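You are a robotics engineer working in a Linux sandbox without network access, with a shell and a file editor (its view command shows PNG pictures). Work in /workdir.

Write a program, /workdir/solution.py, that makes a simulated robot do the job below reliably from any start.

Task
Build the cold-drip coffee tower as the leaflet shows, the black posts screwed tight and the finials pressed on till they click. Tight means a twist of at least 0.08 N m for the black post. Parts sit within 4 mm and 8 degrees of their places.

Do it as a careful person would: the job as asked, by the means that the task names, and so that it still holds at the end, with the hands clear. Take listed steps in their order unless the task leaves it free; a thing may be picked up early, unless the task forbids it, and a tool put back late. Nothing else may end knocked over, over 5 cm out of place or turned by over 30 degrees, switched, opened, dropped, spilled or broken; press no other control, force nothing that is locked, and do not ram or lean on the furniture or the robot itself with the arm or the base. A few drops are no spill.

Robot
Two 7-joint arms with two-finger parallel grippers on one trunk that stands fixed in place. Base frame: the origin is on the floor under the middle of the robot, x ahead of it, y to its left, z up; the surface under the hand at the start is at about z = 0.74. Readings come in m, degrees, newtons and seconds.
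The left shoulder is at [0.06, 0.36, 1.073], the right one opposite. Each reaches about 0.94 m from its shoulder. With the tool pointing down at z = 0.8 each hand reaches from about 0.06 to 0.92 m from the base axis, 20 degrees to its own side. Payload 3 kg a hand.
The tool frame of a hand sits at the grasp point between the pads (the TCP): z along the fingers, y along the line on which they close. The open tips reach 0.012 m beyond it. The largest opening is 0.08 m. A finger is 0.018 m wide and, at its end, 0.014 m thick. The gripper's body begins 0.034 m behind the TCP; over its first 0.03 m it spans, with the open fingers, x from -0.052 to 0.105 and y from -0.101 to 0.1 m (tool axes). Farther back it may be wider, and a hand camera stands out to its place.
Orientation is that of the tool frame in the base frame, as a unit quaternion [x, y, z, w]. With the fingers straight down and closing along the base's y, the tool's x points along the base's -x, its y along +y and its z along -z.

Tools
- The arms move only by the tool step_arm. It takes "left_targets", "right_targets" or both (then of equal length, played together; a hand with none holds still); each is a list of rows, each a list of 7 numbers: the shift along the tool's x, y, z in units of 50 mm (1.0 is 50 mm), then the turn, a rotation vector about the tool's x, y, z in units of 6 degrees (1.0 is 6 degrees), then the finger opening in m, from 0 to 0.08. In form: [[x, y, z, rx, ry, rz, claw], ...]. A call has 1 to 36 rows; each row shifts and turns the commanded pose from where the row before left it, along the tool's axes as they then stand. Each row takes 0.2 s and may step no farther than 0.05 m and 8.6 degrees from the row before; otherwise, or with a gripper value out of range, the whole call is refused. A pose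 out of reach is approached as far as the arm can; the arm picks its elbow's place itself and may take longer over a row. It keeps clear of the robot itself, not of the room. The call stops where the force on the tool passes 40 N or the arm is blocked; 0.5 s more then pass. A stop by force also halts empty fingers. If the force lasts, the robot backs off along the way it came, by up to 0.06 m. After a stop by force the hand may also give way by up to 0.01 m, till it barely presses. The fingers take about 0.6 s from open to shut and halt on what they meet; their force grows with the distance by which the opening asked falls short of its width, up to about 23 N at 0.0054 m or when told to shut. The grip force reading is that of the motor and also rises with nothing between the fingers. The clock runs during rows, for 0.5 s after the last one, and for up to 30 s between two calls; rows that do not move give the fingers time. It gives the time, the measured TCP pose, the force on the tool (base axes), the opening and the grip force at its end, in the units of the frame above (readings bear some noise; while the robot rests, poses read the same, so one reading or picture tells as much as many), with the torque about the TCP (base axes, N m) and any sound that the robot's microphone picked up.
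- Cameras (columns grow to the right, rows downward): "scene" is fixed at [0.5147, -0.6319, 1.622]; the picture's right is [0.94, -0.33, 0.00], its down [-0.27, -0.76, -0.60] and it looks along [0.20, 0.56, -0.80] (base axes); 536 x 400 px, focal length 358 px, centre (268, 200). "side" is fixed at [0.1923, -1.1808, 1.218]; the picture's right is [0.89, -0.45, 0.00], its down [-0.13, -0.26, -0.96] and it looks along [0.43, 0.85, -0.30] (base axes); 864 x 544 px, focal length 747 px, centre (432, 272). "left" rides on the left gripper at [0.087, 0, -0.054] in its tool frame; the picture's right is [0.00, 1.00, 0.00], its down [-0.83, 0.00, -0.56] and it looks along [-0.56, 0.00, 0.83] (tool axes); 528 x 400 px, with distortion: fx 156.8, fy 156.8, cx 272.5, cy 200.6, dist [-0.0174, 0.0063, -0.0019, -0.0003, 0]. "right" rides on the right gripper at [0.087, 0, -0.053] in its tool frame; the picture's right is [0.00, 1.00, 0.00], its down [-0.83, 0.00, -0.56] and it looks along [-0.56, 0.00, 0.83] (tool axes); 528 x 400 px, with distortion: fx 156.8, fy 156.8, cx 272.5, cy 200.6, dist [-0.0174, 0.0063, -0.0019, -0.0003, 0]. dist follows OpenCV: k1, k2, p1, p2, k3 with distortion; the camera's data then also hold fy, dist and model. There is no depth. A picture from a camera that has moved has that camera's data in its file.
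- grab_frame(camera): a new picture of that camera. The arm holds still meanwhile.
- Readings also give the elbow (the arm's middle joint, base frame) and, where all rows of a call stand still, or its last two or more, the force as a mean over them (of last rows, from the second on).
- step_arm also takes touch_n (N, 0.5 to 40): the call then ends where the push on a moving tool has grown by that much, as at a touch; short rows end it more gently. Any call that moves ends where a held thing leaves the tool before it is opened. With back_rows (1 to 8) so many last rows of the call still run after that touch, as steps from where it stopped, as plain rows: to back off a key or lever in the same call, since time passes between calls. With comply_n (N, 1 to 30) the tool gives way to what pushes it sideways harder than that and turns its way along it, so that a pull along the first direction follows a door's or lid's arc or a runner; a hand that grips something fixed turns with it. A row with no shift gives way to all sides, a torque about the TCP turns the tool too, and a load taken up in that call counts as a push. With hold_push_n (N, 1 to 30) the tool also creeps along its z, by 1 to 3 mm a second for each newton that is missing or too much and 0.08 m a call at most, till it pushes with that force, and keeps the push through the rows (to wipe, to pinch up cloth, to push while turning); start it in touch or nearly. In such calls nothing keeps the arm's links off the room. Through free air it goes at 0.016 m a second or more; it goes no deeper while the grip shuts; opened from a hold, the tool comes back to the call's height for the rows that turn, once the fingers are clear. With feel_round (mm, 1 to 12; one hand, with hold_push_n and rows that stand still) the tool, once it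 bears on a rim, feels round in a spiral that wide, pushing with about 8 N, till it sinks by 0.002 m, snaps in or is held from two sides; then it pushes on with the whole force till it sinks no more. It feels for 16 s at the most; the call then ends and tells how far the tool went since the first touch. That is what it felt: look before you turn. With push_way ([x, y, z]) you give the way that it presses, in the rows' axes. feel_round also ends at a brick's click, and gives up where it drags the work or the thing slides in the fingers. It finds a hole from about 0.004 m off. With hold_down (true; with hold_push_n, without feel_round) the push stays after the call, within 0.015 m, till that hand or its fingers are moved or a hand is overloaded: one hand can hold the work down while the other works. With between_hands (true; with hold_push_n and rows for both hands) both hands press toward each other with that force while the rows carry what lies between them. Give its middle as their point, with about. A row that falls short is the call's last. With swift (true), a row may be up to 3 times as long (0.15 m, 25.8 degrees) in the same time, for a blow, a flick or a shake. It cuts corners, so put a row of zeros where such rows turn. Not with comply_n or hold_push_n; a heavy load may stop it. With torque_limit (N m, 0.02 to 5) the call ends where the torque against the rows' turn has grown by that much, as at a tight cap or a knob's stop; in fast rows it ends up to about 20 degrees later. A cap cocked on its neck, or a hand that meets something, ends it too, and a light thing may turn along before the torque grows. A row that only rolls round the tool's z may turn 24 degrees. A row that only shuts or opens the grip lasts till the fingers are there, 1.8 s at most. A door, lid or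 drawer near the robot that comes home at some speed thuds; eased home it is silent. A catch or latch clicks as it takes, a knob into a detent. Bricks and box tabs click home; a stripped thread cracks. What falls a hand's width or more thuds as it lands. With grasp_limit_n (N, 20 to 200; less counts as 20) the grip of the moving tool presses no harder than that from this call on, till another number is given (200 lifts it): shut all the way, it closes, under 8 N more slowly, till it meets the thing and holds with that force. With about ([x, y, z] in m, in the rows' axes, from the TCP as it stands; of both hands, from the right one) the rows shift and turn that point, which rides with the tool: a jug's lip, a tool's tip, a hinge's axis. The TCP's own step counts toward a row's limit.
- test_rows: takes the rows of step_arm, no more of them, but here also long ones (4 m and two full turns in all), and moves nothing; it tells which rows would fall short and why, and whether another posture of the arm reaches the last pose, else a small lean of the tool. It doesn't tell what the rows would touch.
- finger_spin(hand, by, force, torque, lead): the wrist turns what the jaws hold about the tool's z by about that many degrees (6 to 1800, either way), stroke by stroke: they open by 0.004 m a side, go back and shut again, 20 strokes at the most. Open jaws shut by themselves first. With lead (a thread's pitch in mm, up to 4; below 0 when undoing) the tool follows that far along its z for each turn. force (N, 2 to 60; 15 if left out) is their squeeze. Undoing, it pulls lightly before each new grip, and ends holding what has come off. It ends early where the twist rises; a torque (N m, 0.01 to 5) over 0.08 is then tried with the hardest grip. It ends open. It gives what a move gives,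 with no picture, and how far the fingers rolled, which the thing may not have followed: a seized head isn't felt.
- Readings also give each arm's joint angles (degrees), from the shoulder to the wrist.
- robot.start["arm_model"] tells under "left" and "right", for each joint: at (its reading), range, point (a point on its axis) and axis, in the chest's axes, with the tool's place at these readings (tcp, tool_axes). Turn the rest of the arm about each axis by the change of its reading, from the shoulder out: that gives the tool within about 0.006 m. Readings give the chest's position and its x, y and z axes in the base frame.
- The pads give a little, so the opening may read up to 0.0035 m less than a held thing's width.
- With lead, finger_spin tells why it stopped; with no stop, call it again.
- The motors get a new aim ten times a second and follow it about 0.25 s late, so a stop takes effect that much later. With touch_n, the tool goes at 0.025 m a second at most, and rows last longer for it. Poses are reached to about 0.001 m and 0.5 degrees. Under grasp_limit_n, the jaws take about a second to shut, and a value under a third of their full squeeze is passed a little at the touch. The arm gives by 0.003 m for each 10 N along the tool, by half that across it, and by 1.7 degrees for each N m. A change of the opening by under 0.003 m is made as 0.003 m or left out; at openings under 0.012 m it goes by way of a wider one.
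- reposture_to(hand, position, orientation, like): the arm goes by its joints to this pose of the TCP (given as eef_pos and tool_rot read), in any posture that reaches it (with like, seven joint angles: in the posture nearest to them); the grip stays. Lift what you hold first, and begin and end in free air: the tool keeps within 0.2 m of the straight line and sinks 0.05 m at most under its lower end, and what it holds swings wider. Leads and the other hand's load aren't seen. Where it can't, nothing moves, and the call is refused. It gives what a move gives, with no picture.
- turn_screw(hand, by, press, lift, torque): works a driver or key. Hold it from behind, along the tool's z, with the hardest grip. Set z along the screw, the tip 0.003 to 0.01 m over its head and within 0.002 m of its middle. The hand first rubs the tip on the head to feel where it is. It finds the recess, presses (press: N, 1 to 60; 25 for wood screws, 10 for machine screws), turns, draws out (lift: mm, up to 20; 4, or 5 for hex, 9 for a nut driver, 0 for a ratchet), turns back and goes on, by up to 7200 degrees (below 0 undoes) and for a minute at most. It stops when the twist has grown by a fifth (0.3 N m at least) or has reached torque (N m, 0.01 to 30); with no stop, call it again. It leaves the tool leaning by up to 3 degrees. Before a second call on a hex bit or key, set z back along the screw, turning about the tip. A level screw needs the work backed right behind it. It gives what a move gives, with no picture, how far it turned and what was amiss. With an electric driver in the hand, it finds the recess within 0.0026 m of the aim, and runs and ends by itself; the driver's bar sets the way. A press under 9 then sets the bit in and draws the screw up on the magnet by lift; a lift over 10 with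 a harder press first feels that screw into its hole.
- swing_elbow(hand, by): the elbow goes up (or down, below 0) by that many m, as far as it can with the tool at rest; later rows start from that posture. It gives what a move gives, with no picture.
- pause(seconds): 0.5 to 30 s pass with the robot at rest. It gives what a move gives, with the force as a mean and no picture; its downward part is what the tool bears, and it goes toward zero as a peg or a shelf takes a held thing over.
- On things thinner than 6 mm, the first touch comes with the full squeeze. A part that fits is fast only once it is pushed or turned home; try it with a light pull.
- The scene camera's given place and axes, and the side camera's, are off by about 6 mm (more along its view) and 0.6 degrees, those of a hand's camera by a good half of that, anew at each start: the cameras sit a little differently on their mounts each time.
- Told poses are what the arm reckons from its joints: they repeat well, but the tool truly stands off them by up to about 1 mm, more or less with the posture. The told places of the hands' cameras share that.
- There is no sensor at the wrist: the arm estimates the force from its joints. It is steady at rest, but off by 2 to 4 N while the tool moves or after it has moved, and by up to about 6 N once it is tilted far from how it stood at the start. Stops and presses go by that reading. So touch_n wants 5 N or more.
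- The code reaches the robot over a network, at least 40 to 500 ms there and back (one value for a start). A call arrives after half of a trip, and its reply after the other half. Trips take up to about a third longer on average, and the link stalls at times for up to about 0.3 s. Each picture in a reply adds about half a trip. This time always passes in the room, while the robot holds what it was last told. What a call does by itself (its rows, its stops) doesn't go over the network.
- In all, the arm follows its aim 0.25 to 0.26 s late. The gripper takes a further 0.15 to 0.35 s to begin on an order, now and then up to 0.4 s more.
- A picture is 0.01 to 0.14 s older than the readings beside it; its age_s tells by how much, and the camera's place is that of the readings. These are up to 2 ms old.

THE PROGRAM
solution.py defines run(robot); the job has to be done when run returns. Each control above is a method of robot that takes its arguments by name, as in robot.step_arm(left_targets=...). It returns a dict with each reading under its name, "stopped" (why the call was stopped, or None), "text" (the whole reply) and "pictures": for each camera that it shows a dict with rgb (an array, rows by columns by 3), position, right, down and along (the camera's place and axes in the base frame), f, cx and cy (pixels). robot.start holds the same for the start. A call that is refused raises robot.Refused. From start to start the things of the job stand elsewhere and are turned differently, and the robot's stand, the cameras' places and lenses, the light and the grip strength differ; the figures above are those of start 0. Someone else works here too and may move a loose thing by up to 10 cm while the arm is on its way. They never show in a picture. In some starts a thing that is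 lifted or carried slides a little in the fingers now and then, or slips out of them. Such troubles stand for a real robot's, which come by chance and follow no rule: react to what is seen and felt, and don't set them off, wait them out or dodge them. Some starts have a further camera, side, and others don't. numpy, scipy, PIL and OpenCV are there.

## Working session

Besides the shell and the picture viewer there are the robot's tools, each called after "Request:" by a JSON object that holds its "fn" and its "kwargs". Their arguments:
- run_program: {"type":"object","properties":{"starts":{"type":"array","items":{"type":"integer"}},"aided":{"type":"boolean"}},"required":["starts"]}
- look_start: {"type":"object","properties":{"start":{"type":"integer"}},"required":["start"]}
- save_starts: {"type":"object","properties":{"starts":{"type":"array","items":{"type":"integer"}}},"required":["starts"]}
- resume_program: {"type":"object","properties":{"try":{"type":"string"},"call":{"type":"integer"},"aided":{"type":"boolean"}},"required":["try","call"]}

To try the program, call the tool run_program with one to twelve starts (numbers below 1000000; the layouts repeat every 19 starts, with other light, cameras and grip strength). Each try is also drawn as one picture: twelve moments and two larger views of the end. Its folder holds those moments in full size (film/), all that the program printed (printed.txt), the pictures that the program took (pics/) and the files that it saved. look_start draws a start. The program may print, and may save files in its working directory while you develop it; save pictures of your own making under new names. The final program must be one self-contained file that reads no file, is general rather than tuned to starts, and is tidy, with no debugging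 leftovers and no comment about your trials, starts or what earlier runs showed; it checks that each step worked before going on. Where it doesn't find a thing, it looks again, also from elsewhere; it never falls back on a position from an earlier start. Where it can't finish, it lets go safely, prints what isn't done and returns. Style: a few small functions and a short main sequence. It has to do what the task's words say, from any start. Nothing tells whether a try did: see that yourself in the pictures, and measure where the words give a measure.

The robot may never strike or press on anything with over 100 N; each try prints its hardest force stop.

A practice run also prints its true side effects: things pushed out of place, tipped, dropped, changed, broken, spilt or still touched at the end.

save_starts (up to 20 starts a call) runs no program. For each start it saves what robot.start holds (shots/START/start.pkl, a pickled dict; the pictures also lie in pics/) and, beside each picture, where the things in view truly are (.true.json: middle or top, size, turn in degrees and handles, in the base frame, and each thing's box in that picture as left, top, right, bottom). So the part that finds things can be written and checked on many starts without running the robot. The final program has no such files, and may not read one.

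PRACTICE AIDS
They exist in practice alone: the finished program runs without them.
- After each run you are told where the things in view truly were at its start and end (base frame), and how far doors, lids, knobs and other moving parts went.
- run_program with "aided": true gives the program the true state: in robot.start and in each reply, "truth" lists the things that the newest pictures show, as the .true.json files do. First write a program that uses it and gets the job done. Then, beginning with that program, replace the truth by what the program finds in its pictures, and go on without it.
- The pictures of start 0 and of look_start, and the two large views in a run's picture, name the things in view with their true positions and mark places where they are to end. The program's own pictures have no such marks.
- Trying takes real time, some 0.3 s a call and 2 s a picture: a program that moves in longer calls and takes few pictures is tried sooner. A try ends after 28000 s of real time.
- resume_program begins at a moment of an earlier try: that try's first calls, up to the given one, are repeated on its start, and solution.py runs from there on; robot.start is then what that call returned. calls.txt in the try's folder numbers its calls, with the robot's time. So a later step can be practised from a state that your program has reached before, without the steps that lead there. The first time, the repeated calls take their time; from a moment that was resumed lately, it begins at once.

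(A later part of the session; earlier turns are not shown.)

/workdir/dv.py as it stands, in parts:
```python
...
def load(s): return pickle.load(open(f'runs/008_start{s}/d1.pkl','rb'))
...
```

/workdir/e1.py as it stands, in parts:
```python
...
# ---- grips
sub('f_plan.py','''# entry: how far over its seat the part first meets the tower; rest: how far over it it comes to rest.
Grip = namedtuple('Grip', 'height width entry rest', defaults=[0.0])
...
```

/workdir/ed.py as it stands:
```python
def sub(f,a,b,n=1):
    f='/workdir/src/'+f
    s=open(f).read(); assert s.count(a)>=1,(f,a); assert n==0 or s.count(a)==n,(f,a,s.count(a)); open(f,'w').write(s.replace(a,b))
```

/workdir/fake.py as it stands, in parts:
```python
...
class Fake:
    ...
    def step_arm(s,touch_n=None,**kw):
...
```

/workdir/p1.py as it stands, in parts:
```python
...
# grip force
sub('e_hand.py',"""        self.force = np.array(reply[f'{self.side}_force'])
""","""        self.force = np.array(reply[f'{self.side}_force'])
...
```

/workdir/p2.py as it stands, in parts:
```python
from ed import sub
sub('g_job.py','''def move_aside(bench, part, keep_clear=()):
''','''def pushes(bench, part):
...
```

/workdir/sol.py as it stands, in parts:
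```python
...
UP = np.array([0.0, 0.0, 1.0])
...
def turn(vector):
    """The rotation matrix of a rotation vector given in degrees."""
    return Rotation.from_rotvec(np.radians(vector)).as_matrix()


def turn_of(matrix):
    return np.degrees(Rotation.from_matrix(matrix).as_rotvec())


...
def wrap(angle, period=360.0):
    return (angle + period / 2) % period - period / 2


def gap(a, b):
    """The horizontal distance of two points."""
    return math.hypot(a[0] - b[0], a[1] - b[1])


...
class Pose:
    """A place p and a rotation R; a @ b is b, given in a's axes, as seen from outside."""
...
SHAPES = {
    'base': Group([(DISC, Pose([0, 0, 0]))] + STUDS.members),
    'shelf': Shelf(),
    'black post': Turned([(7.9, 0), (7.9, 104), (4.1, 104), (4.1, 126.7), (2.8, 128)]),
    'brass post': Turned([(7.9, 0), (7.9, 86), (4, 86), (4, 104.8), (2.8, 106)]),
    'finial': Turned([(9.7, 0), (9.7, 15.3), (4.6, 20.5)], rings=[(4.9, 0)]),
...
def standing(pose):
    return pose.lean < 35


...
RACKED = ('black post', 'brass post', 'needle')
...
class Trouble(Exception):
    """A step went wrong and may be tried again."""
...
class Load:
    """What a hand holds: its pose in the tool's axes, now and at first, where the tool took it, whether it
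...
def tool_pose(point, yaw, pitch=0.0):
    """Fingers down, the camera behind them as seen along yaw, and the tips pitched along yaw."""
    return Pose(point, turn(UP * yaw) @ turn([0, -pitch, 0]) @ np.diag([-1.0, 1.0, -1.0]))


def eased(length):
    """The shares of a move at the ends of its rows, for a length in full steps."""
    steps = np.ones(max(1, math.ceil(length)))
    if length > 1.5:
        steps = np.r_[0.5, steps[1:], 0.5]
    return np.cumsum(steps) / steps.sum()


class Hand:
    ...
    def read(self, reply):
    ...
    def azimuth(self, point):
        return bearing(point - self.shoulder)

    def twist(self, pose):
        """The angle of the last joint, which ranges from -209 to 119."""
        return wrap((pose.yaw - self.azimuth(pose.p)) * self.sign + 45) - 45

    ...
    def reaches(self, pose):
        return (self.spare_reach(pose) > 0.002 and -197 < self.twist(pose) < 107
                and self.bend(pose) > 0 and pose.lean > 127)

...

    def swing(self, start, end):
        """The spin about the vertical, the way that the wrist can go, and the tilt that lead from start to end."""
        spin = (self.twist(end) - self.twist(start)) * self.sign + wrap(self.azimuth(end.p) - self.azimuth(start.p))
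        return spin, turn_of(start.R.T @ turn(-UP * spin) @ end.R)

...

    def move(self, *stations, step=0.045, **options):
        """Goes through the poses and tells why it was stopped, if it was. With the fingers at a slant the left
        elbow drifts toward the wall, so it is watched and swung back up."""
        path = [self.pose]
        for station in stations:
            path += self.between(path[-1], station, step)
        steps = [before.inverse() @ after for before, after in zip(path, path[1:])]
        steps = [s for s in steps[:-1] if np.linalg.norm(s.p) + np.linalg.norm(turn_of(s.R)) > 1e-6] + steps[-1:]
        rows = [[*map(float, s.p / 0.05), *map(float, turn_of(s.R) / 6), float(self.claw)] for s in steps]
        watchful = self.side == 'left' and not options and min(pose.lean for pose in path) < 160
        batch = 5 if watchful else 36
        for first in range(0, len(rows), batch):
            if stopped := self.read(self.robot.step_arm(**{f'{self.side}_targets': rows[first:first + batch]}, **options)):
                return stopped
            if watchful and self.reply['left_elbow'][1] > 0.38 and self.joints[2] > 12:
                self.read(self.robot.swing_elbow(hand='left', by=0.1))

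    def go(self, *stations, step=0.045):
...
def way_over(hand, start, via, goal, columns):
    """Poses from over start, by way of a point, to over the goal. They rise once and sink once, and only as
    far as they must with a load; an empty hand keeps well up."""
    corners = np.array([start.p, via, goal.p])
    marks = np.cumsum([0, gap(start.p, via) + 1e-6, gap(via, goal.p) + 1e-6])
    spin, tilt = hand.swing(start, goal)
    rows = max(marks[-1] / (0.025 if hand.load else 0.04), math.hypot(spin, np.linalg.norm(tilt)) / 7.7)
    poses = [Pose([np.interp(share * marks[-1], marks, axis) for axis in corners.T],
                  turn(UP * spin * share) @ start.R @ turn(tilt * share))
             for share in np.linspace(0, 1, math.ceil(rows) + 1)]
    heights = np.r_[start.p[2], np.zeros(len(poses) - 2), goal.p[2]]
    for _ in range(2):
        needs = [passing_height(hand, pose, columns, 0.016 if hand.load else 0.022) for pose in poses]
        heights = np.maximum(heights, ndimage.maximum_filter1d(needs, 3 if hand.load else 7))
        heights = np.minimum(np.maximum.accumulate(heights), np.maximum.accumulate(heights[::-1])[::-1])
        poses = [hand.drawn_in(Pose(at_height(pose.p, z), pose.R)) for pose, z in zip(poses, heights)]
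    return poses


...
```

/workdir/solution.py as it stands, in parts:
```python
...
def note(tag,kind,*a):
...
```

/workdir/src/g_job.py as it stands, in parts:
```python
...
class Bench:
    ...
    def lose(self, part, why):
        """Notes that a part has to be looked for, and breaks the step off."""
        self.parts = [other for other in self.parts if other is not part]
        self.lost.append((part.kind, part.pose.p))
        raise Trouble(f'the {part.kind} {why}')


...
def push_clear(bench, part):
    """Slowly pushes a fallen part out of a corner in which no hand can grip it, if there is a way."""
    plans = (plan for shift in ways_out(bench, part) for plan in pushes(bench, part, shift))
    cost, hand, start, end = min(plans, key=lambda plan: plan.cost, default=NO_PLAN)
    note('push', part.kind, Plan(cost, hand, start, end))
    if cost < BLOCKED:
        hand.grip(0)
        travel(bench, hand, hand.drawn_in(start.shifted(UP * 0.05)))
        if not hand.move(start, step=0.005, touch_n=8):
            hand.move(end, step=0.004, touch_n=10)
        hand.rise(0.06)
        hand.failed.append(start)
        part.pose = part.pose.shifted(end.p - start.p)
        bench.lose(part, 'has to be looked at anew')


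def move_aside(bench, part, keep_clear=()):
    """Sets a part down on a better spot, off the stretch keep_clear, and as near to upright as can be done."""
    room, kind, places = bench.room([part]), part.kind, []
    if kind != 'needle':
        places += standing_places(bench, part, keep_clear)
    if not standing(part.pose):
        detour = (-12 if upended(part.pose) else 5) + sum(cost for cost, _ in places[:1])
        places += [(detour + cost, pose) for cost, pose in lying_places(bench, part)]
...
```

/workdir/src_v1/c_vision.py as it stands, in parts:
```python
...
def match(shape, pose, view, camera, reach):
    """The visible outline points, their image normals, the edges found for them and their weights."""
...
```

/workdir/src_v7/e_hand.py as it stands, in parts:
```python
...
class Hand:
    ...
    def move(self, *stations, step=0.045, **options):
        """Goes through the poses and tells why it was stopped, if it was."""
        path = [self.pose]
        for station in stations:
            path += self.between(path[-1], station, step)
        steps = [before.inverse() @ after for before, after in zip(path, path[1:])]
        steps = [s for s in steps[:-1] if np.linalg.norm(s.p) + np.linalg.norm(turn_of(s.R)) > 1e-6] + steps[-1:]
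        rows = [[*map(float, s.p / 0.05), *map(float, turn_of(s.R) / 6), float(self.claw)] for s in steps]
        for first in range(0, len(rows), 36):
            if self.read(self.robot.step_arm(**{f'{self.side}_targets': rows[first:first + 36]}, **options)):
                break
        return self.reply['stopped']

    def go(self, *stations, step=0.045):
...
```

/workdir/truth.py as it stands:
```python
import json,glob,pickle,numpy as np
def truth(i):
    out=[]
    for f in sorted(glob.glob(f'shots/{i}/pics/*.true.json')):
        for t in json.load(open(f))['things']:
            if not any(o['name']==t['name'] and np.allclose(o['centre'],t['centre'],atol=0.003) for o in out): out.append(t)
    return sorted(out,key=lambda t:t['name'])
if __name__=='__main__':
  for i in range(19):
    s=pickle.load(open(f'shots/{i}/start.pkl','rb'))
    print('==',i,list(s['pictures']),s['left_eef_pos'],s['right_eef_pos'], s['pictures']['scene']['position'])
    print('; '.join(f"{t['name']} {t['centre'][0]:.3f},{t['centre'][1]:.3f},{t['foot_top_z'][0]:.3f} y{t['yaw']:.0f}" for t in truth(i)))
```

```bash
cd /workdir; python - <<'E'
from ed import sub
s=open('src/e_hand.py').read()
a=s.index('    def swing(self'); b=s.index('    def move(self')
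s=s[:a]+'''    def turning(self, start, end):
        """The angle from start to end, the way round that the wrist can go, and the attitude after a share of it.
        A standing load is spun about the vertical; else the tool rolls about its own axis, which spares the elbow."""
        spin = (self.twist(end) - self.twist(start)) * self.sign + wrap(self.azimuth(end.p) - self.azimuth(start.p))
        axis = UP if self.load and self.load.stood else -start.R[:, 2]
        if axis is UP:
            first, then = UP * spin, turn_of(turn(-UP * spin) @ end.R @ start.R.T)
        else:
            first, then = turn_of(end.R @ start.R.T @ turn(-axis * spin)), axis * spin
        return np.linalg.norm(first + then), lambda share: turn(first * share) @ turn(then * share) @ start.R

    def between(self, start, end, step):
        """The poses of the rows from start to end."""
        angle, attitude = self.turning(start, end)
        length = max(np.linalg.norm(end.p - start.p) / step, angle / 7.8)
        return [Pose(start.p + share * (end.p - start.p), attitude(share)) for share in eased(length)]

'''+s[b:]
open('src/e_hand.py','w').write(s)
sub('e_hand.py',"""        axis = UP if self.load and self.load.stood else -start.R[:, 2]
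        if axis is UP:
            first, then = UP * spin, turn_of(turn(-UP * spin) @ end.R @ start.R.T)
        else:
            first, then = turn_of(end.R @ start.R.T @ turn(-axis * spin)), axis * spin
""","""        if self.load and self.load.stood:
            first, then = UP * spin, turn_of(turn(-UP * spin) @ end.R @ start.R.T)
        else:
            then = -start.R[:, 2] * spin
            first = turn_of(end.R @ start.R.T @ turn(-then))
""")
sub('e_hand.py',"""        watchful = self.side == 'left' and not options and min(pose.lean for pose in path) < 160
        batch = 5 if watchful else 36
        for first in range(0, len(rows), batch):
            if stopped := self.read(self.robot.step_arm(**{f'{self.side}_targets': rows[first:first + batch]}, **options)):
                return stopped
            if watchful and self.reply['left_elbow'][1] > 0.38 and self.joints[2] > 12:
                self.read(self.robot.swing_elbow(hand='left', by=0.1))
""","""        for first in range(0, len(rows), 36):
            if self.read(self.robot.step_arm(**{f'{self.side}_targets': rows[first:first + 36]}, **options)):
                break
        return self.reply['stopped']
""")
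sub('e_hand.py','''        """Goes through the poses and tells why it was stopped, if it was. With the fingers at a slant the left
        elbow drifts toward the wall, so it is watched and swung back up."""
''','''        """Goes through the poses and tells why it was stopped, if it was."""
''')
sub('f_plan.py',"""    spin, tilt = hand.swing(start, goal)
    rows = max(marks[-1] / (0.025 if hand.load else 0.04), math.hypot(spin, np.linalg.norm(tilt)) / 7.7)
    poses = [Pose([np.interp(share * marks[-1], marks, axis) for axis in corners.T],
                  turn(UP * spin * share) @ start.R @ turn(tilt * share))
""","""    angle, attitude = hand.turning(start, goal)
    rows = max(marks[-1] / (0.025 if hand.load else 0.04), angle / 7.7)
    poses = [Pose([np.interp(share * marks[-1], marks, axis) for axis in corners.T], attitude(share))
""")
E
sh build.sh; cat > src/xexp6.py <<'E'

def _run(robot):
  for side,sg in(('left',1),('right',-1)):
    h=Hand(robot,side)
    def T(p,y,pi): return tool_pose([p[0],p[1]*sg,p[2]],y,pi)
    def go(end):
        P=h.between(h.pose,end,0.03); worst=[]
        for k in range(0,len(P),3):
            s=h.move(*P[k:k+3]); worst.append(np.r_[h.reply[side+'_elbow'][1]*1e3*sg,h.joints,np.linalg.norm(h.pose.p-P[k:k+3][-1].p)*1e3])
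            if s: print(s); break
        w=np.array(worst); print(side,end.p*1e3,'yaw %.0f lean %.0f'%(end.yaw,end.lean),'ok' if h.reaches(end) else 'NR','rows',len(P),'elbow max %.0f'%w[:,0].max(),'j3 max %.0f'%np.abs(w[:,3]).max(),'j6 min %.0f'%w[:,6].min(),'miss %.1f'%w[:,8].max(),'end',np.round(h.joints))
    h.go(T([.743,.152,1.0],63*sg,0))
    for p,y,pi in (([.743,.152,.96],63,-42),([.672,.203,.96],-78,48),([.743,.152,.96],63,-42),([.6,.25,.96],-100,45),([.6,.25,.96],-90,-45),([.65,.2,.96],90,45),([.65,.2,.96],0,0),([.7,.1,.96],170,-45),([.7,.1,.96],-170,45),([.65,.2,.96],0,0),([.7,.2,.96],30,-45),([.7,.2,.96],-150,45),([.6,.3,1.1],0,0)):
        end=T(p,y*sg,pi)
        if h.reaches(end): go(end)
        else: print('skip',p,y,pi)
    h.go(h.rest)
E
cat src/xexp6.py >> solution.py; python - <<'E'
from sol import *
import pickle
class F: start=pickle.load(open('shots/0/start.pkl','rb'))
h=Hand(F,'left'); rng=np.random.default_rng(0)
for st in (None,Load('cup',None,None,None,True,0)):
  h.load=st; w=0;e=0
  for _ in range(400):
    a,b=[tool_pose([.6,rng.uniform(0,.3),.9],rng.uniform(-170,80),rng.uniform(-49,49)) for _ in 'ab']
    P=[a]+h.between(a,b,.045); w=max(w,max(np.linalg.norm(turn_of(p.R.T@q.R)) for p,q in zip(P,P[1:]))); e=max(e,np.abs(P[-1].R-b.R).max())
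  print(w,e)
E
```

```text
7.793223191432934 6.661338147750939e-16
7.795913547680012 7.771561172376096e-16
```

Request:
{"fn": "run_program", "kwargs": {"starts": [194]}}

```text
start 194: the program ran to its end; ended at 175 s after 134 calls; force stops 0; side effects: none; picture: runs/023_start194/film.png
truly, at the start (base frame, m): tower base middle [0.729, -0.042, 0.756], turned -102.0 degrees; three-armed shelf middle [0.522, -0.007, 0.745], turned -164.0 degrees; three-armed shelf middle [0.739, 0.161, 0.745], turned 65.0 degrees; brass post middle [0.566, 0.305, 0.805], turned -62.0 degrees; brass post middle [0.619, 0.334, 0.805], turned -62.0 degrees; brass post middle [0.672, 0.362, 0.805], turned -62.0 degrees; small carafe middle [0.799, -0.205, 0.784], turned -167.0 degrees; grounds cup middle [0.804, -0.371, 0.77], turned -47.0 degrees; ceramic filter middle [0.504, -0.159, 0.765], turned 90.0 degrees; sprinkler plate middle [0.467, -0.415, 0.747], turned 35.0 degrees; water flask middle [0.603, -0.2, 0.788], turned 94.0 degrees; flask lid middle [0.623, -0.398, 0.748], turned 95.0 degrees; drip needle middle [0.667, -0.308, 0.813], turned -79.0 degrees; black post middle [0.542, 0.351, 0.816], turned -62.0 degrees; brass finial middle [0.495, -0.276, 0.75], turned -97.0 degrees; black post middle [0.595, 0.379, 0.816], turned -62.0 degrees
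truly, at the end (base frame, m): tower base middle [0.729, -0.042, 0.756], turned -102.0 degrees; three-armed shelf middle [0.522, -0.007, 0.745], turned -164.0 degrees; three-armed shelf middle [0.739, 0.161, 0.745], turned 65.0 degrees; brass post middle [0.566, 0.305, 0.805], turned -62.0 degrees; brass post middle [0.619, 0.334, 0.805], turned -62.0 degrees; brass post middle [0.672, 0.362, 0.805], turned -62.0 degrees; small carafe middle [0.799, -0.205, 0.784], turned -167.0 degrees; grounds cup middle [0.804, -0.371, 0.77], turned -47.0 degrees; ceramic filter middle [0.504, -0.159, 0.765], turned 90.0 degrees; sprinkler plate middle [0.467, -0.415, 0.747], turned 35.0 degrees; water flask middle [0.603, -0.2, 0.788], turned 94.0 degrees; flask lid middle [0.623, -0.398, 0.748], turned 95.0 degrees; drip needle middle [0.667, -0.308, 0.813], turned -79.0 degrees; black post middle [0.542, 0.351, 0.816], turned -62.0 degrees; brass finial middle [0.495, -0.276, 0.75], turned -97.0 degrees; black post middle [0.595, 0.379, 0.816], turned -62.0 degrees
```

```bash
cd /workdir; cut -c1-220 runs/023_start194/log.txt
```

```text
left [743. 152. 960.] yaw 63 lean 138 ok rows 7 elbow max 349 j3 max 13 j6 min 70 miss 1.2 end [-2. 47. 13. 69. 30. 81. 62.]
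left [672. 203. 960.] yaw -78 lean 132 ok rows 21 elbow max 421 j3 max 44 j6 min 38 miss 1.4 end [ -35.   26.   44.  118.   49.   38. -111.]
left [743. 152. 960.] yaw 63 lean 138 ok rows 21 elbow max 413 j3 max 39 j6 min 43 miss 1.1 end [-1. 47. 12. 69. 31. 81. 62.]
left [600. 250. 960.] yaw -100 lean 135 ok rows 23 elbow max 415 j3 max 38 j6 min 60 miss 1.5 end [ -37.   18.   38.  121.   39.   60. -124.]
left [600. 250. 960.] yaw -90 lean 135 ok rows 13 elbow max 387 j3 max 35 j6 min 52 miss 1.0 end [  3.  21.  24. 112. -48.  80. -41.]
left [650. 200. 960.] yaw 90 lean 135 ok rows 25 elbow max 314 j3 max 45 j6 min 72 miss 1.1 end [ 64.  38. -45.  98. -16.  72. 118.]
left [650. 200. 960.] yaw 0 lean 180 ok rows 14 elbow max 286 j3 max 41 j6 min 50 miss 1.1 end [ 34.  19. -20. 112.   8.  50.  10.]
skip [0.7, 0.1, 0.96] 170 -45
skip [0.7, 0.1, 0.96] -170 45
left [650. 200. 960.] yaw 0 lean 180 ok rows 1 elbow max 286 j3 max 20 j6 min 51 miss 0.6 end [ 34.  19. -20. 112.   8.  51.  10.]
left [700. 200. 960.] yaw 30 lean 135 ok rows 8 elbow max 317 j3 max 18 j6 min 72 miss 1.3 end [ 11.  57. -12.  49.  34. 113.  34.]
left [700. 200. 960.] yaw -150 lean 135 ok rows 25 elbow max 347 j3 max 14 j6 min 109 miss 1.2 end [  -1.   57.   14.   50.   17.  110. -139.]
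left [ 600.  300. 1100.] yaw 0 lean 180 ok rows 22 elbow max 353 j3 max 10 j6 min 65 miss 1.3 end [ 13.  -2.  -6. 117.  -0.  65.   6.]
right [ 743. -152.  960.] yaw -63 lean 138 ok rows 7 elbow max 364 j3 max 21 j6 min 70 miss 1.6 end [-7. 48. 21. 70. 25. 79. 65.]
right [ 672. -203.  960.] yaw 78 lean 132 ok rows 21 elbow max 476 j3 max 61 j6 min 32 miss 1.4 end [ -50.   35.   61.  119.   30.   32. -100.]
right [ 743. -152.  960.] yaw -63 lean 138 ok rows 21 elbow max 455 j3 max 54 j6 min 38 miss 1.2 end [-6. 48. 20. 70. 25. 80. 64.]
right [ 600. -250.  960.] yaw 100 lean 135 ok rows 23 elbow max 462 j3 max 57 j6 min 55 miss 1.1 end [ -54.   25.   57.  122.   29.   55. -118.]
right [ 600. -250.  960.] yaw 90 lean 135 ok rows 13 elbow max 417 j3 max 52 j6 min 51 miss 1.2 end [ -6.  23.  33. 112. -52.  82. -39.]
right [ 650. -200.  960.] yaw -90 lean 135 ok rows 25 elbow max 329 j3 max 46 j6 min 72 miss 1.1 end [ 64.  38. -46.  98. -16.  72. 118.]
right [ 650. -200.  960.] yaw 0 lean 180 ok rows 14 elbow max 286 j3 max 41 j6 min 51 miss 0.8 end [ 34.  19. -20. 112.   8.  51.  10.]
skip [0.7, 0.1, 0.96] 170 -45
skip [0.7, 0.1, 0.96] -170 45
right [ 650. -200.  960.] yaw 0 lean 180 ok rows 1 elbow max 285 j3 max 20 j6 min 51 miss 0.4 end [ 34.  19. -20. 112.   8.  51.  10.]
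right [ 700. -200.  960.] yaw -30 lean 135 ok rows 8 elbow max 317 j3 max 18 j6 min 71 miss 1.0 end [ 11.  57. -12.  49.  34. 114.  34.]
right [ 700. -200.  960.] yaw 150 lean 135 ok rows 25 elbow max 347 j3 max 14 j6 min 109 miss 1.6 end [  -1.   56.   14.   50.   17.  109. -140.]
right [ 600. -300. 1100.] yaw 0 lean 180 ok rows 22 elbow max 353 j3 max 10 j6 min 66 miss 1.6 end [ 13.  -2.  -6. 116.  -1.  66.   7.]
wall 210 sim 175 calls 134
peak MB 124
```

```bash
cd /workdir; python - <<'E'
from ed import sub
sub('e_hand.py',"""        for first in range(0, len(rows), 36):
            if self.read(self.robot.step_arm(**{f'{self.side}_targets': rows[first:first + 36]}, **options)):
                break
        return self.reply['stopped']
""","""        watch = self.side == 'left' and not options and min(pose.lean for pose in path) < 160
        batch = 7 if watch else 36
        for first in range(0, len(rows), batch):
            stopped = self.read(self.robot.step_arm(**{f'{self.side}_targets': rows[first:first + batch]}, **options))
            if stopped:
                return stopped
            if watch and self.reply['left_elbow'][1] > 0.385 and self.joints[2] > 15:
                self.read(self.robot.swing_elbow(hand='left', by=0.1))
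        return None
""")
sub('e_hand.py','''        """Goes through the poses and tells why it was stopped, if it was."""
''','''        """Goes through the poses and tells why it was stopped, if it was. With the fingers at a slant the left
        elbow may drift toward the wall, so it is watched and swung back up."""
''')
E
sh build.sh; cat fake.py | head -120
```

```text
# kinematic dry run of the planner on known layouts, no pictures
import sol, sys, pickle, time
from dv import *
from truth import truth
np.set_printoptions(precision=0,suppress=True)
class Fake:
    Refused=KeyboardInterrupt
    def __init__(s,start):
        s.start=dict(start); s.rep=dict(start,stopped=None,left_grip_force=30,right_grip_force=30); s.t=0; s.high={}
    def step_arm(s,touch_n=None,**kw):
        (k,rows),=kw.items(); side=k.split('_')[0]; assert 1<=len(rows)<=36
        P=Pose(s.rep[side+'_eef_pos'],Rotation.from_quat(s.rep[side+'_tool_rot']).as_matrix())
        for r in rows:
            assert np.linalg.norm(r[:3])<=1 and np.linalg.norm(r[3:6])*6<=8.6,r
            P=P@Pose(np.array(r[:3])*.05,turn(np.array(r[3:6])*6)); s.check(side,P,r[6])
        s.t+=.2*len(rows)+.8
        op=rows[-1][6] or (GRIPS[s.cur.kind].width if s.cur else 0)
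        s.rep=dict(s.rep,heard='snap',**{side+'_eef_pos':P.p,side+'_tool_rot':Rotation.from_matrix(P.R).as_quat(),side+'_opening':op})
        return s.rep
    def finger_spin(s,**kw): return dict(s.rep,stopped='torque')
    def check(s,side,P,op):
        h=getattr(s.b,side); c=clearance(h,P,s.b.room([s.cur])._replace(back=9,left=9)); lc=9
        if h.load and s.flying:
            pts=np.vstack(hulls_of(h.load.kind,P@h.load.pose))[::3]; cols=s.b.room().columns; cols=cols[cols[:,3]>s.floor+.003]
            lc=np.maximum(beside(pts,cols),pts[:,2:]-cols[:,3]).min()
        if h.spare_reach(P)<0.002 or not -200<h.twist(P)<110 or c<0.003 or lc<0.004: k=s.cur.kind if s.cur else ''; s.bad[k]=np.minimum(s.bad.get(k,99),[h.spare_reach(P)*1e3,155-abs(h.twist(P)+45),c*1e3,lc*1e3])
_take=sol.take
def take(bench,part,plan):
    F.cur=part; F.takes=getattr(F,'takes',0)+1
    if F.takes==getattr(F,'someone',-1) and part.kind not in RACKED and standing(part.pose):
        for t in range(300):
            q=part.pose.shifted(rng.uniform(.05,.1)*heading(rng.uniform(0,360))); c=np.array(columns_of(part.kind,q))
            if (beside(c,B.room([part]).columns)-c[:,2:3]).min()>.012 and (c[:,0]-c[:,2]).min()>B.edges[0]+.01 and (c[:,0]+c[:,2]).max()<B.edges[0]+.46 and gap(q.p,B.hand_for(part.kind).shoulder)<.88:
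                part.pose=q; LOG.append('[%s moved]'%part.kind); bench.lose(part,'x')
    _take(bench,part,plan)
_travel=sol.travel
def travel(bench,hand,goal):
    if hand.load: F.flying=True; F.floor=underside(hand.load.kind,hand.pose@hand.load.pose)
    t=time.process_time(); _travel(bench,hand,goal); F.flying=False; F.cpu=max(F.cpu,time.process_time()-t)
_push=sol.push_clear
def push(b,p):
    F.cur=p; _push(b,p)
sol.push_clear=push
def lower(h,tool,e): h.go(tool); return 0
def note(tag,kind,*a):
    if a and isinstance(a[0],Plan):
        p=a[0]
        if tag!='plan' or 2.2<p.cost<1e9: LOG.append('%s %s %.1f%s'%(tag,kind,p.cost,(' p%.0f'%(180-p.put.lean) if p.put else '')+(' %s%.0fmm'%(p.hand.side[0],gap(p.put.p,p.take.p)*1e3) if tag!='plan' and p.put else '')))
class V:
    def cover(s,h): pass
sol.take=take; sol.travel=travel; sol.lower=lower; sol.note=note; Hand.look=lambda s:V()
sol.fit=lambda sh,p,*a,**k:Fit(p,1,None); sol.Map=lambda *a:0; sol.search=lambda *a:[B.base.pose]; sol.locate=lambda sh,ps,*a:Fit(ps[len(ps)//2],1,None)
def find_part(bench,kind,near):
    p=F.cur; p.move_before=None; p.moved=False; sol.look_round(bench,near,.96,3); k=p.kind
    p.pose=upright(at_height(p.pose.p,TABLE)) if standing(p.pose) else resting(k,at_height(middle(k,p.pose),TABLE),p.pose.yaw,180 if upended(p.pose) else LYING[k]); bench.parts.append(p)
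sol.find_part=find_part
FRONT={0:.48,1:.49,2:.49,3:.39,4:.44,5:.38,6:.48,10:.49,11:.49,13:.38}
LEAF={0: (0.94, -0.084, 4.6), 1: (0.923, -0.114, -0.3), 2: (0.963, -0.068, -2.0), 3: (0.877, 0.006, 5.4), 4: (0.896, -0.17, 3.8), 5: (0.847, -0.078, -0.6), 6: (0.985, -0.087, 2.1), 7: (0.836, -0.049, 11.9), 8: (0.874, 0.026, -3.8), 9: (0.833, -0.078, 4.4), 10: (0.968, -0.034, 6.9), 11: (0.964, -0.063, 6.7), 13: (0.866, -0.027, -0.9), 15: (0.867, -0.016, -6.5), 12: (0.875, 0.031, 5.2), 14: (0.779, -0.128, -1.8), 16: (0.909, -0.148, 3.4), 17: (0.845, -0.081, -6.2), 18: (0.963, -0.088, -2.5)}
import os
sol.print=lambda *a:0
def layout(i,rng):
    T=truth(i); parts=[Part(NAME[t['name']],tpose(t) if NAME[t['name']] in THREEFOLD else Pose(tpose(t).p)) for t in T]
    bl=sorted([p for p in parts if p.kind=='black post'],key=lambda p:p.pose.p[0]); parts.append(Part('black post',Pose(2*bl[1].pose.p-bl[0].pose.p)))
    front=FRONT.get(i,min(p.pose.p[0] for p in parts)-.04)
    while sum(p.kind=='finial' for p in parts)<3:
        q=np.array([front+rng.uniform(.05,.38),rng.uniform(-.55,-.05),.74])
        if all(gap(q,p.pose.p)>CORES[p.kind]+.05+.04*(p.kind=='shelf') for p in parts): parts.append(Part('finial',Pose(q)))
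    return parts,front
def surveyed(l):
    import glob,os
    if os.path.exists(f'states/{l}.pkl'):
        st=pickle.load(open(f'states/{l}.pkl','rb')); return [Part(k,Pose(p,R)) for k,p,R in st['parts']],st['edges'][0]
RAD={'base':.084,'shelf':.077,'carafe':.038,'flask':.036,'cup':.029,'sprinkler':.029,'lid':.028,'filter':.02,'finial':.01,'needle':.027}
def random_layout(rng):
  while True:
    front=rng.uniform(.38,.49); b=np.array([front+rng.uniform(.2,.32),rng.uniform(-.2,.055),.74])
    parts=[Part('base',upright(b,rng.uniform(0,360)))]; c=b+[rng.uniform(-.12,.08),rng.uniform(.35,.44),.012]; R=upright(c,rng.uniform(-30,10))
    parts+=[Part(k,Pose(R.apply([x,y,0]))) for k,y in(('brass post',-.026),('black post',.026)) for x in(-.06,0,.06)]
    for k,n in COUNTS.items():
        if k in('base','brass post','black post'): continue
        for _ in range(n):
            for t in range(200):
                y=rng.uniform(0,.3) if k=='shelf' else rng.uniform(-.29,-.15) if k=='needle' else rng.uniform(-.5,.15)
                q=np.array([b[0]+rng.uniform(-.16,.08) if k=='needle' else front+rng.uniform(.045,.42),b[1]+y,.74])
                if all(gap(q,p.pose.p)>RAD.get(p.kind,.025)+RAD[k]+.022+.02*(p.kind=='base') for p in parts) and gap(q,(.06,.36 if k=='shelf' else -.36))<(.83 if k=='shelf' else .89):
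                    parts.append(Part(k,upright(q+UP*.012*(k=='needle'),rng.uniform(0,360)*(k=='shelf')))); break
    if len(parts)==19: return parts,front
def topple(B,rng,kind):
    p=B.of_kind(kind)[0]
    for t in range(500):
        q=resting(kind,at_height(p.pose.p,TABLE)+np.r_[rng.normal(0,.07,2),0],rng.uniform(0,360),180 if kind in UPENDED and rng.random()<.7 else LYING[kind]); c=np.array(columns_of(kind,q))
        if (beside(c,B.room([p]).columns)-c[:,2:3]).min()>.002 and c[:,0].min()>B.edges[0]+.01 and c[:,0].max()<B.edges[0]+.44 and c[:,1].max()<B.walls[1]-.03: p.pose=q; LOG.append('[%s falls %.0f]'%(kind,q.lean)); return
if __name__=='__main__':
  FALL=os.environ.get('FALL')
  for i in map(int,sys.argv[1:]):
    rng=np.random.default_rng(i); LOG=[]; t0=time.time()
    parts,front=layout(i%19,rng) if i<1000 else random_layout(rng)
    if i<1000 and (st:=surveyed(i%19)): parts,front=st
    F=Fake(pickle.load(open(f'shots/{i%19}/start.pkl','rb'))); B=F.b=Bench(F); F.cur=None; F.bad={}; F.flying=False; F.cpu=0
    B.base=[p for p in parts if p.kind=='base'][0]; B.parts=[p for p in parts if p is not B.base]; B.edges=(front,min(p.pose.p[1] for p in parts)-.1,.6)
    lf=LEAF[i%19] if i<1000 else (front+.48,-.05,0); B.fixtures=holder_columns(B.things())+leaflet_columns(upright([*lf[:2],.74],lf[2])); B.walls=front+.45,max(p.pose.p[1] for p in parts)+.11
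    F.someone=rng.integers(1,22) if i>=19 else -1
    fall=rng.choice([n for n,(k,_) in enumerate(STEPS) if k in (LYING if FALL=='1' else FALL.split(','))]) if FALL else -1
    try:
        for n in range(len(STEPS)):
            if n==fall: topple(B,rng,STEPS[n][0])
            sol.persist(B,sol.install,n)
            if FALL and n==fall and STEPS[n][0]!=STEPS[min(n+1,17)][0]: break
            if FALL and n<fall: LOG.clear()
        sol.withdraw(B)
    except Exception as e:
        import traceback; LOG.append('EXC %r %s'%(e,traceback.format_exc().split('\n')[-4:-2] if not isinstance(e,Stuck) else ''))
    print(i,'%.0fs cpu%.0f/%.1f'%(F.t,time.time()-t0,F.cpu),'; '.join(LOG),F.bad or '',flush=True)
```

```bash
cd /workdir; export OMP_NUM_THREADS=1; sed -i "s/    def finger_spin(s,\*\*kw)/    def swing_elbow(s,**kw): return s.rep\n    def finger_spin(s,**kw)/" fake.py; sed -i "s/sol.find_part=find_part/sol.find_part=find_part/" fake.py
(python fake.py 0 1 2 3 4 5 6 7 8 9 > f1.txt 2>&1 &) ; python fake.py 10 11 12 13 14 15 16 17 18 > f2.txt 2>&1; sleep 20; cat f1.txt f2.txt | cut -c1-330; cat t67.py
```

```text
0 460s cpu50/3.8 slide base 0.0 p0 l81mm 
1 504s cpu54/3.4 aside carafe 0.0 p0 r440mm; slide base 0.6 p0 r130mm; plan sprinkler 2.7 p21; aside shelf 1.6 p14 l258mm; plan finial 77.1 p21; aside flask 0.1 p0 r226mm 
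2 467s cpu37/1.8 slide base 0.0 p0 r10mm; aside carafe 2.3 p21 r310mm; plan finial 4.9 p21; plan lid 3.1 p14 
3 437s cpu40/3.3  
4 480s cpu53/2.0 slide base 0.3 p0 l58mm; plan finial 51.2 p7; aside finial 3.4 p28 l134mm 
5 458s cpu34/2.3 slide base 0.1 p0 l36mm; plan finial 12.0 p14; aside finial 5.7 p35 r189mm; plan lid 2.8 p21 
6 494s cpu57/2.6 aside sprinkler 0.0 p0 r181mm; slide base 1.0 p0 r133mm; aside finial 0.4 p0 r179mm; aside carafe 1.8 p14 r256mm 
7 445s cpu31/2.0 slide base 0.0 p0 l28mm; plan sprinkler 2.3 p14 
10 488s cpu47/3.5 slide base 0.0 p0 l85mm; aside filter 5.6 p42 r484mm; plan cup 2.7 p21 
11 488s cpu55/3.2 aside cup 0.0 p0 r369mm; aside finial 0.0 p0 r291mm; slide base 0.1 p0 r184mm; aside carafe 2.5 p21 r213mm; plan flask 2.4 p21 
12 425s cpu42/3.4  
13 410s cpu43/2.8  
14 442s cpu42/3.1 slide base 0.3 p0 l28mm 
15 407s cpu35/3.0  
16 461s cpu34/2.4 slide base 0.0 p0 l22mm; aside filter 1.9 p14 r108mm; plan finial 2.6 p21 
17 439s cpu30/2.1 slide base 0.1 p0 r36mm 
18 514s cpu36/1.7 aside shelf 0.0 p0 r89mm; slide base 0.0 p0 r178mm; aside finial 0.1 p0 r85mm; aside carafe 1.7 p14 r278mm 
# many falls: the part drops on its way and may roll till it meets something
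import fake,sys,os,copy
from fake import *
import fake as K
from t15 import draw
def fresh(l):
    parts,front=surveyed(l) or layout(l,np.random.default_rng(l))
    F=K.F=Fake(pickle.load(open(f'shots/{l}/start.pkl','rb'))); B=K.B=F.b=Bench(F); F.cur=None; F.bad={}; F.flying=False; F.cpu=0; K.LOG=[]
    B.base=[p for p in parts if p.kind=='base'][0]; B.parts=[p for p in parts if p is not B.base]; B.edges=(front,min(p.pose.p[1] for p in parts)-.1,.6)
    lf=LEAF[l]; B.fixtures=holder_columns(B.things())+leaflet_columns(upright([*lf[:2],.74],lf[2])); B.walls=front+.45,max(p.pose.p[1] for p in parts)+.11
    return F,B
def base_state(l):
    f=f'states/near{l}.pkl'
    F,B=fresh(l)
    if not os.path.exists(f):
        sol.persist(B,sol.bring_base_near); pickle.dump([(p.kind,p.pose.p,p.pose.R) for p in [B.base]+B.parts],open(f,'wb')); F,B=fresh(l)
    B.base,*B.parts=[Part(k,Pose(p,R),-1) for k,p,R in pickle.load(open(f,'rb'))]
    return F,B
def free(B,p,q):
    c=np.array(columns_of(p.kind,q)); return (beside(c,B.room([p]).columns)-c[:,2:3]).min()
def setup(i,kinds):
    rng=K.rng=np.random.default_rng(i); F,B=base_state(i%19)
    n=rng.choice([n for n,(k,_) in enumerate(STEPS) if k in kinds]); kind=STEPS[n][0]
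    for st in STEPS[:n]: B.parts.remove(B.of_kind(st[0])[rng.integers(len(B.of_kind(st[0])))]); B.built.append(st)
    p=B.of_kind(kind)[0]; o=at_height(p.pose.p,TABLE); way=B.base.pose.p-o
    for t in range(500):
        q=resting(kind,o+way*rng.uniform(0,1)**1.5*min(1,.28/np.linalg.norm(way))+np.r_[rng.normal(0,.05,2),0],rng.uniform(0,360),180 if kind in UPENDED and rng.random()<.2 else LYING[kind])
        if free(B,p,q)<-.003: continue
        if not upended(q) and kind!='filter' and rng.random()<.6:
            d=heading(q.yaw+rng.choice([90,-90]))*.004
            for s in range(int(rng.exponential(25))):
                if free(B,p,q.shifted(d))<-.003: break
                q=q.shifted(d)
        c=np.array(columns_of(kind,q))
        if c[:,0].min()>B.edges[0] and c[:,0].max()<B.edges[0]+.46 and c[:,1].max()<B.walls[1]-.01: break
    p.pose=q; F.cur=p
    return F,B,n,p
if __name__=='__main__':
    kinds=sys.argv[1].split(','); ims=[]; ids=[j for a in sys.argv[3:] for j in (range(*map(int,a.split('-'))) if '-' in a else [int(a)])]; bad=0
    for i in ids:
        F,B,n,p=setup(i,kinds); t0=time.time()
        try: sol.persist(B,sol.install,n)
        except Stuck as e:
            bad+=1; print(i,p.kind,'%.0f'%p.pose.lean,'; '.join(K.LOG),'STUCK take %.1f'%taking_cost(B,p),flush=True)
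            im=draw(B); m=middle(p.kind,p.pose); u,v=int(450-m[1]*700),int(720-m[0]*700); cv2.circle(im,(u,v),50,(255,0,255))
            im=cv2.copyMakeBorder(im,150,150,150,150,0)[v:v+300,u:u+300].copy(); cv2.putText(im,str(i),(5,20),0,.6,(0,0,200),2); ims.append(im)
            sheet(ims,sys.argv[2],5)
        else:
            if os.environ.get('V') or F.bad: print(i,'; '.join(K.LOG),F.bad,flush=True)
    print(bad,'of',len(ids))
```

```bash
cd /workdir; export OMP_NUM_THREADS=1; sed -i "s/180 if kind in UPENDED and rng.random()<.2 else LYING\[kind\])/int(os.environ['LEAN']) if 'LEAN' in os.environ else 180 if kind in UPENDED and rng.random()<.2 else LYING[kind])/" t67.py
(LEAN=135 V=1 timeout 550 python t67.py finial s1 100-112 > f1.txt 2>&1 &) ; LEAN=180 V=1 timeout 550 python t67.py finial,sprinkler,lid s2 120-132 > f2.txt 2>&1; sleep 5; cat f1.txt f2.txt | cut -c1-260
```

```text
100 finial 135 aside finial 550.6 p24 r210mm; push finial 365.1 p42 r68mm STUCK take 472.9
101  {}
102  {}
103 plan finial 17.9 p21; aside finial 3.5 p35 r40mm {}
104 finial 135 aside finial 570.9 p52 l133mm; push finial 390.6 p42 l68mm STUCK take 384.1
105  {}
106  {}
107  {}
108  {}
109  {}
110  {}
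111 plan finial 2.7 p21 {}
2 of 12

9 407s cpu47/2.3  {'finial': array([99., 92.,  3., 43.])}
120  {}
121  {}
122 aside lid 5.6 p34 r98mm; aside lid 1.9 p16 r11mm {'lid': array([99., 50.,  3., 99.])}
123 aside sprinkler 0.0 p0 r539mm; aside sprinkler 3.8 p34 r59mm; aside sprinkler 1.0 p16 r39mm {}
124 aside lid 5.6 p34 r76mm; aside lid 0.3 p0 r4mm; aside lid 1.0 p16 r92mm {'lid': array([36., 12., -0.,  1.])}
125  {}
126  {}
127  {}
128 aside finial 2.4 p21 l7mm; aside finial 0.2 p0 l1mm; aside finial 2.1 p17 r6mm {}
129  {}
130 aside finial 2.0 p42 r279mm; aside finial 2.3 p21 r89mm; aside finial 2.0 p17 r50mm {}
131  {}
0 of 12
```

```bash
cd /workdir; export OMP_NUM_THREADS=1; sed -i "s/n=rng.choice(\[n for n,(k,_) in enumerate(STEPS) if k in kinds\])/n=rng.choice([n for n,(k,_) in enumerate(STEPS) if k in kinds and (k!='finial' or n==14)])/" t67.py
(LEAN=135 V=1 timeout 550 python t67.py finial s1 100-116 > f1.txt 2>&1 &) ; LEAN=90 V=1 timeout 550 python t67.py finial s2 100-116 > f2.txt 2>&1; sleep 15; cat f1.txt f2.txt | cut -c1-220
```

```text
100 finial 135 aside finial 550.6 p24 r210mm; push finial 365.1 p42 r68mm STUCK take 472.9
101 aside finial 579.3 p52 r270mm; push finial 2.3 p42 r48mm; aside finial 47.7 p35 r438mm; push finial 1.1 p14 r48mm; aside finial 58.8 p35 r86mm; push finial 1.3 p21 r48mm; aside finial 47.7 p35 r438mm; push finial 1.1
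102 finial 135 aside finial 235.0 p45 r107mm; push finial 45.0 p0 r68mm STUCK take 234.1
103 aside finial 537.2 p4 l202mm; push finial 1.1 p14 l48mm; aside finial 453.6 p0 r213mm; push finial 1.0 p14 l48mm; aside finial 234.3 p0 r176mm; push finial 0.7 p14 l48mm; aside finial 3.3 p0 r162mm; aside finial 1.9 
104 aside finial 78.3 p45 r61mm; push finial 0.4 p0 r48mm; aside finial 1.0 p0 r43mm; aside finial 1.9 p17 r55mm {}
105 aside finial 41.9 p24 r116mm; push finial 1.2 p28 r48mm; aside finial 0.2 p0 r1mm; aside finial 2.0 p17 r105mm {}
106 aside finial 27.1 p10 r71mm; push finial 0.4 p0 r48mm; aside finial 0.1 p0 r61mm; aside finial 1.9 p17 r24mm {}
107 aside finial 1.3 p10 l58mm; aside finial 2.0 p17 r467mm {}
108 finial 135 aside finial 542.8 p38 r108mm; push finial 35.7 p21 r68mm STUCK take 453.5
109 aside finial 0.9 p10 l30mm; aside finial 2.0 p17 r20mm {}
110 aside lid 0.0 p0 l241mm; aside finial 266.0 p31 l189mm; push finial 0.9 p14 l48mm; aside finial 1.1 p0 r175mm; aside finial 1.8 p17 r67mm {'lid': array([99., 67., 26.,  0.])}
111 aside flask 0.0 p0 l240mm; aside finial 261.0 p45 r233mm; push finial 0.4 p0 r48mm; aside finial 2.0 p17 l46mm {}
112 aside finial 0.9 p17 r265mm; aside finial 1.9 p17 r6mm {}
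100 finial 90 aside finial 473.1 p21 r213mm; push finial 365.1 p42 r68mm STUCK take 472.9
101 aside finial 138.3 p49 r273mm; push finial 2.3 p42 r48mm; aside finial 47.7 p35 r438mm; push finial 1.1 p14 r48mm; aside finial 58.8 p35 r86mm; push finial 1.3 p21 r48mm; aside finial 47.7 p35 r438mm; push finial 1.1
102 finial 90 aside finial 234.5 p0 r108mm; push finial 45.0 p0 r68mm STUCK take 234.1
103 aside finial 502.1 p0 r285mm; push finial 1.1 p14 l48mm; aside finial 453.6 p0 r213mm; push finial 1.0 p14 l48mm; aside finial 234.3 p0 r176mm; push finial 0.7 p14 l48mm; aside finial 3.3 p0 r162mm; aside finial 1.9 
104 aside finial 0.3 p0 r1mm; aside finial 1.8 p17 r55mm {}
105 aside finial 18.8 p14 r1mm; push finial 1.2 p28 r48mm; aside finial 0.2 p0 r1mm; aside finial 2.0 p17 r105mm {}
106 aside finial 0.1 p0 r91mm; aside finial 1.9 p17 r24mm {}
107 aside finial 2.7 p17 l360mm {}
108 finial 90 aside finial 453.5 p0 r150mm; push finial 38.2 p21 r68mm STUCK take 453.5
109 aside finial 2.0 p17 l30mm {}
110 aside lid 0.0 p0 l241mm; aside finial 508.9 p0 r235mm; push finial 0.9 p14 l48mm; aside finial 1.1 p0 r175mm; aside finial 1.8 p17 r67mm {'lid': array([99., 77., 20.,  0.])}
111 aside finial 1.5 p35 r296mm; aside finial 1.9 p17 r23mm {}
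112 aside finial 0.2 p7 r268mm; aside finial 1.9 p17 r6mm {}
113 aside finial 1.9 p17 l70mm {}
114 aside finial 2.1 p17 l62mm {}
115 aside flask 0.1 p0 r241mm; aside finial 1.0 p0 r284mm; aside finial 2.0 p17 r21mm {'flask': array([21., 99., 35., -0.])}
3 of 16
```

View /workdir/pics/s1.png

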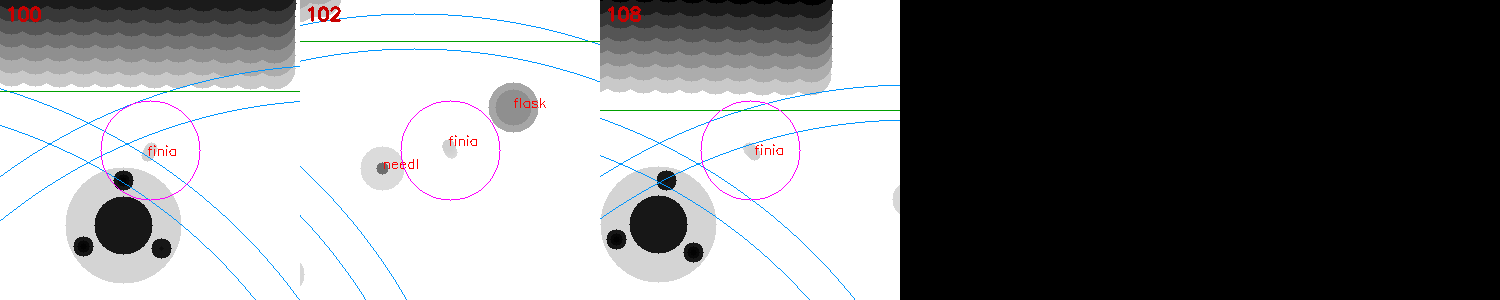

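```bash
cd /workdir; export OMP_NUM_THREADS=1; python - <<'E'
from ed import sub
sub('g_job.py','''    """Slowly pushes a fallen part out of a corner in which no hand can grip it, if there is a way."""
''','''    """Slowly pushes a fallen part out of a corner in which no hand can grip it, or else moves a tall neighbour."""
''')
sub('g_job.py',"""        bench.lose(part, 'has to be looked at anew')


def move_aside""","""        bench.lose(part, 'has to be looked at anew')
    for other in bench.parts:
        shape = SHAPES[other.kind]
        if (other.kind not in RACKED and standing(other.pose) and shape.height > 0.04
                and gap(other.pose.p, part.pose.p) < shape.radius + 0.1):
            move_aside(bench, other, (part.pose.p, part.pose.p))
            raise Trouble(f'the {other.kind} was in the way')


def move_aside""")
E
sh build.sh; (LEAN=90 V=1 timeout 550 python t67.py finial s1 102 101 > f1.txt 2>&1 &) ; V=1 timeout 500 python t67.py "brass post,black post" s2 200-212 > f2.txt 2>&1; cat f1.txt f2.txt | cut -c1-420
```

```text

3 of 16
200  {}
201  {}
202  {}
203  {}
204  {}
205  {}
206  {}
207  {}
208 aside brass post 1.1 p7 l64mm; aside brass post 1.7 p48 l65mm {}
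209  {}
210  {}
211  {}
0 of 12
```

```bash
cd /workdir; export OMP_NUM_THREADS=1; pgrep -af t67; sleep 30; LEAN=90 V=1 timeout 400 python t67.py finial s1 102 101 2>&1 | cut -c1-600
```

```text
23293 timeout 550 python t67.py finial s1 102 101
102 aside finial 234.5 p0 r108mm; push finial 45.0 p0 r68mm; aside flask 0.0 p0 r161mm; aside finial 234.3 p0 r1mm; push finial 0.6 p0 r48mm; aside finial 0.7 p0 r1mm; aside finial 2.0 p17 r21mm {}
101 aside finial 138.3 p49 r273mm; push finial 2.3 p42 r48mm; aside finial 47.7 p35 r438mm; push finial 1.1 p14 r48mm; aside finial 58.8 p35 r86mm; push finial 1.3 p21 r48mm; aside finial 47.7 p35 r438mm; push finial 1.1 p14 r48mm; aside finial 1.2 p14 r68mm; aside finial 2.1 p17 r42mm {}
0 of 2
```

```bash
cd /workdir; cat build.sh; cat > final.py <<'E'
# writes solution.py = sol.py without the logging hooks
import re,ast
lines=[l for l in open('sol.py').read().split('\n') if not re.match(r'\s*note\(.*\)\s*$',l)]
s='\n'.join(lines); assert 'note(' not in s; ast.parse(s); open('solution.py','w').write(s)
print(len(lines),'lines, longest',max(map(len,lines)))
t=ast.parse(s)
names=[n.id for n in ast.walk(t) if isinstance(n,ast.Name) and isinstance(n.ctx,ast.Load)]+[n.attr for n in ast.walk(t) if isinstance(n,ast.Attribute) and isinstance(n.ctx,ast.Load)]
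for n in ast.walk(t):
    if isinstance(n,(ast.FunctionDef,ast.ClassDef)) and n.name not in names and not n.name.startswith('__'): print('unused',n.name)
    if isinstance(n,(ast.Import,ast.ImportFrom)):
        for a in n.names:
            if (a.asname or a.name) not in names: print('unused import',a.name)
    if isinstance(n,ast.Attribute) and isinstance(n.ctx,ast.Store) and n.attr not in names: print('unused attr',n.attr)
    if isinstance(n,ast.FunctionDef):
        ld={m.id for m in ast.walk(n) if isinstance(m,ast.Name) and isinstance(m.ctx,ast.Load)}
        for m in ast.walk(n):
            v=m.id if isinstance(m,ast.Name) and isinstance(m.ctx,ast.Store) else m.arg if isinstance(m,ast.arg) else None
            if v and v not in ld and v not in('_','self'): print('unused local',n.name,v)
for n in t.body:
    if isinstance(n,ast.Assign):
        for m in ast.walk(n.targets[0]):
            if isinstance(m,ast.Name) and m.id not in names: print('unused global',m.id)
print(sorted([(n.end_lineno-n.lineno+1,n.name) for n in ast.walk(t) if isinstance(n,ast.FunctionDef)])[-10:])
E
python final.py; sed -n 1,20p solution.py; awk 'length>120{print FILENAME": "FNR": "length}' solution.py; grep -n '#' solution.py | grep -v -- '-----'
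```

```text
cd /workdir; cat src/[a-z]_*.py > sol.py; cat sol.py src/zdev.py > solution.py; python -m pyflakes sol.py 2>/dev/null | grep -v "'note'"; python -c "import solution"
1982 lines, longest 123
[(19, 'take'), (20, 'calibrate'), (20, 'slide_base'), (21, 'install'), (21, 'silhouette'), (22, 'any_pose'), (25, 'find_part'), (27, 'make_ready'), (33, 'move_aside'), (38, 'fit')]
"""Builds the cold-drip coffee tower with two arms and their hand cameras.

Parts are found by their outlines and colours, and measured by fitting their known shapes to the
edges in close pictures. Each part is looked at before it is gripped, in the hand, and in its place.
Lengths are in metres and angles in degrees, except for the shapes, which are drawn in millimetres.
"""
import contextlib
import copy
import itertools
import math
from collections import namedtuple
from dataclasses import dataclass
from functools import cached_property, reduce

import cv2
import numpy as np
from scipy import ndimage, signal
from scipy.spatial.transform import Rotation

MM = 0.001
solution.py: 711: 123
solution.py: 1309: 121
solution.py: 1339: 121
solution.py: 1380: 123
solution.py: 1479: 121
solution.py: 1829: 121
110:# A shape yields the points of its outline and their tangents as seen from an eye, in its own axes:
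111:# the origin is in the middle of its underside, and z points up.
301:# What can stand upside down, and from what lean it goes on onto its side or its foot.
550:# What gives a part away: (feature, height over the table, inner radius, outer radius, weight).
957:# height: of the TCP over the part's underside; width: the opening that holds it;
958:# entry: how far over its seat the part first meets the tower; slack: from how far over it the part has gone in.
974:# Where along its axis a lying part can be gripped, and from what lean a part drops back onto its foot.
```

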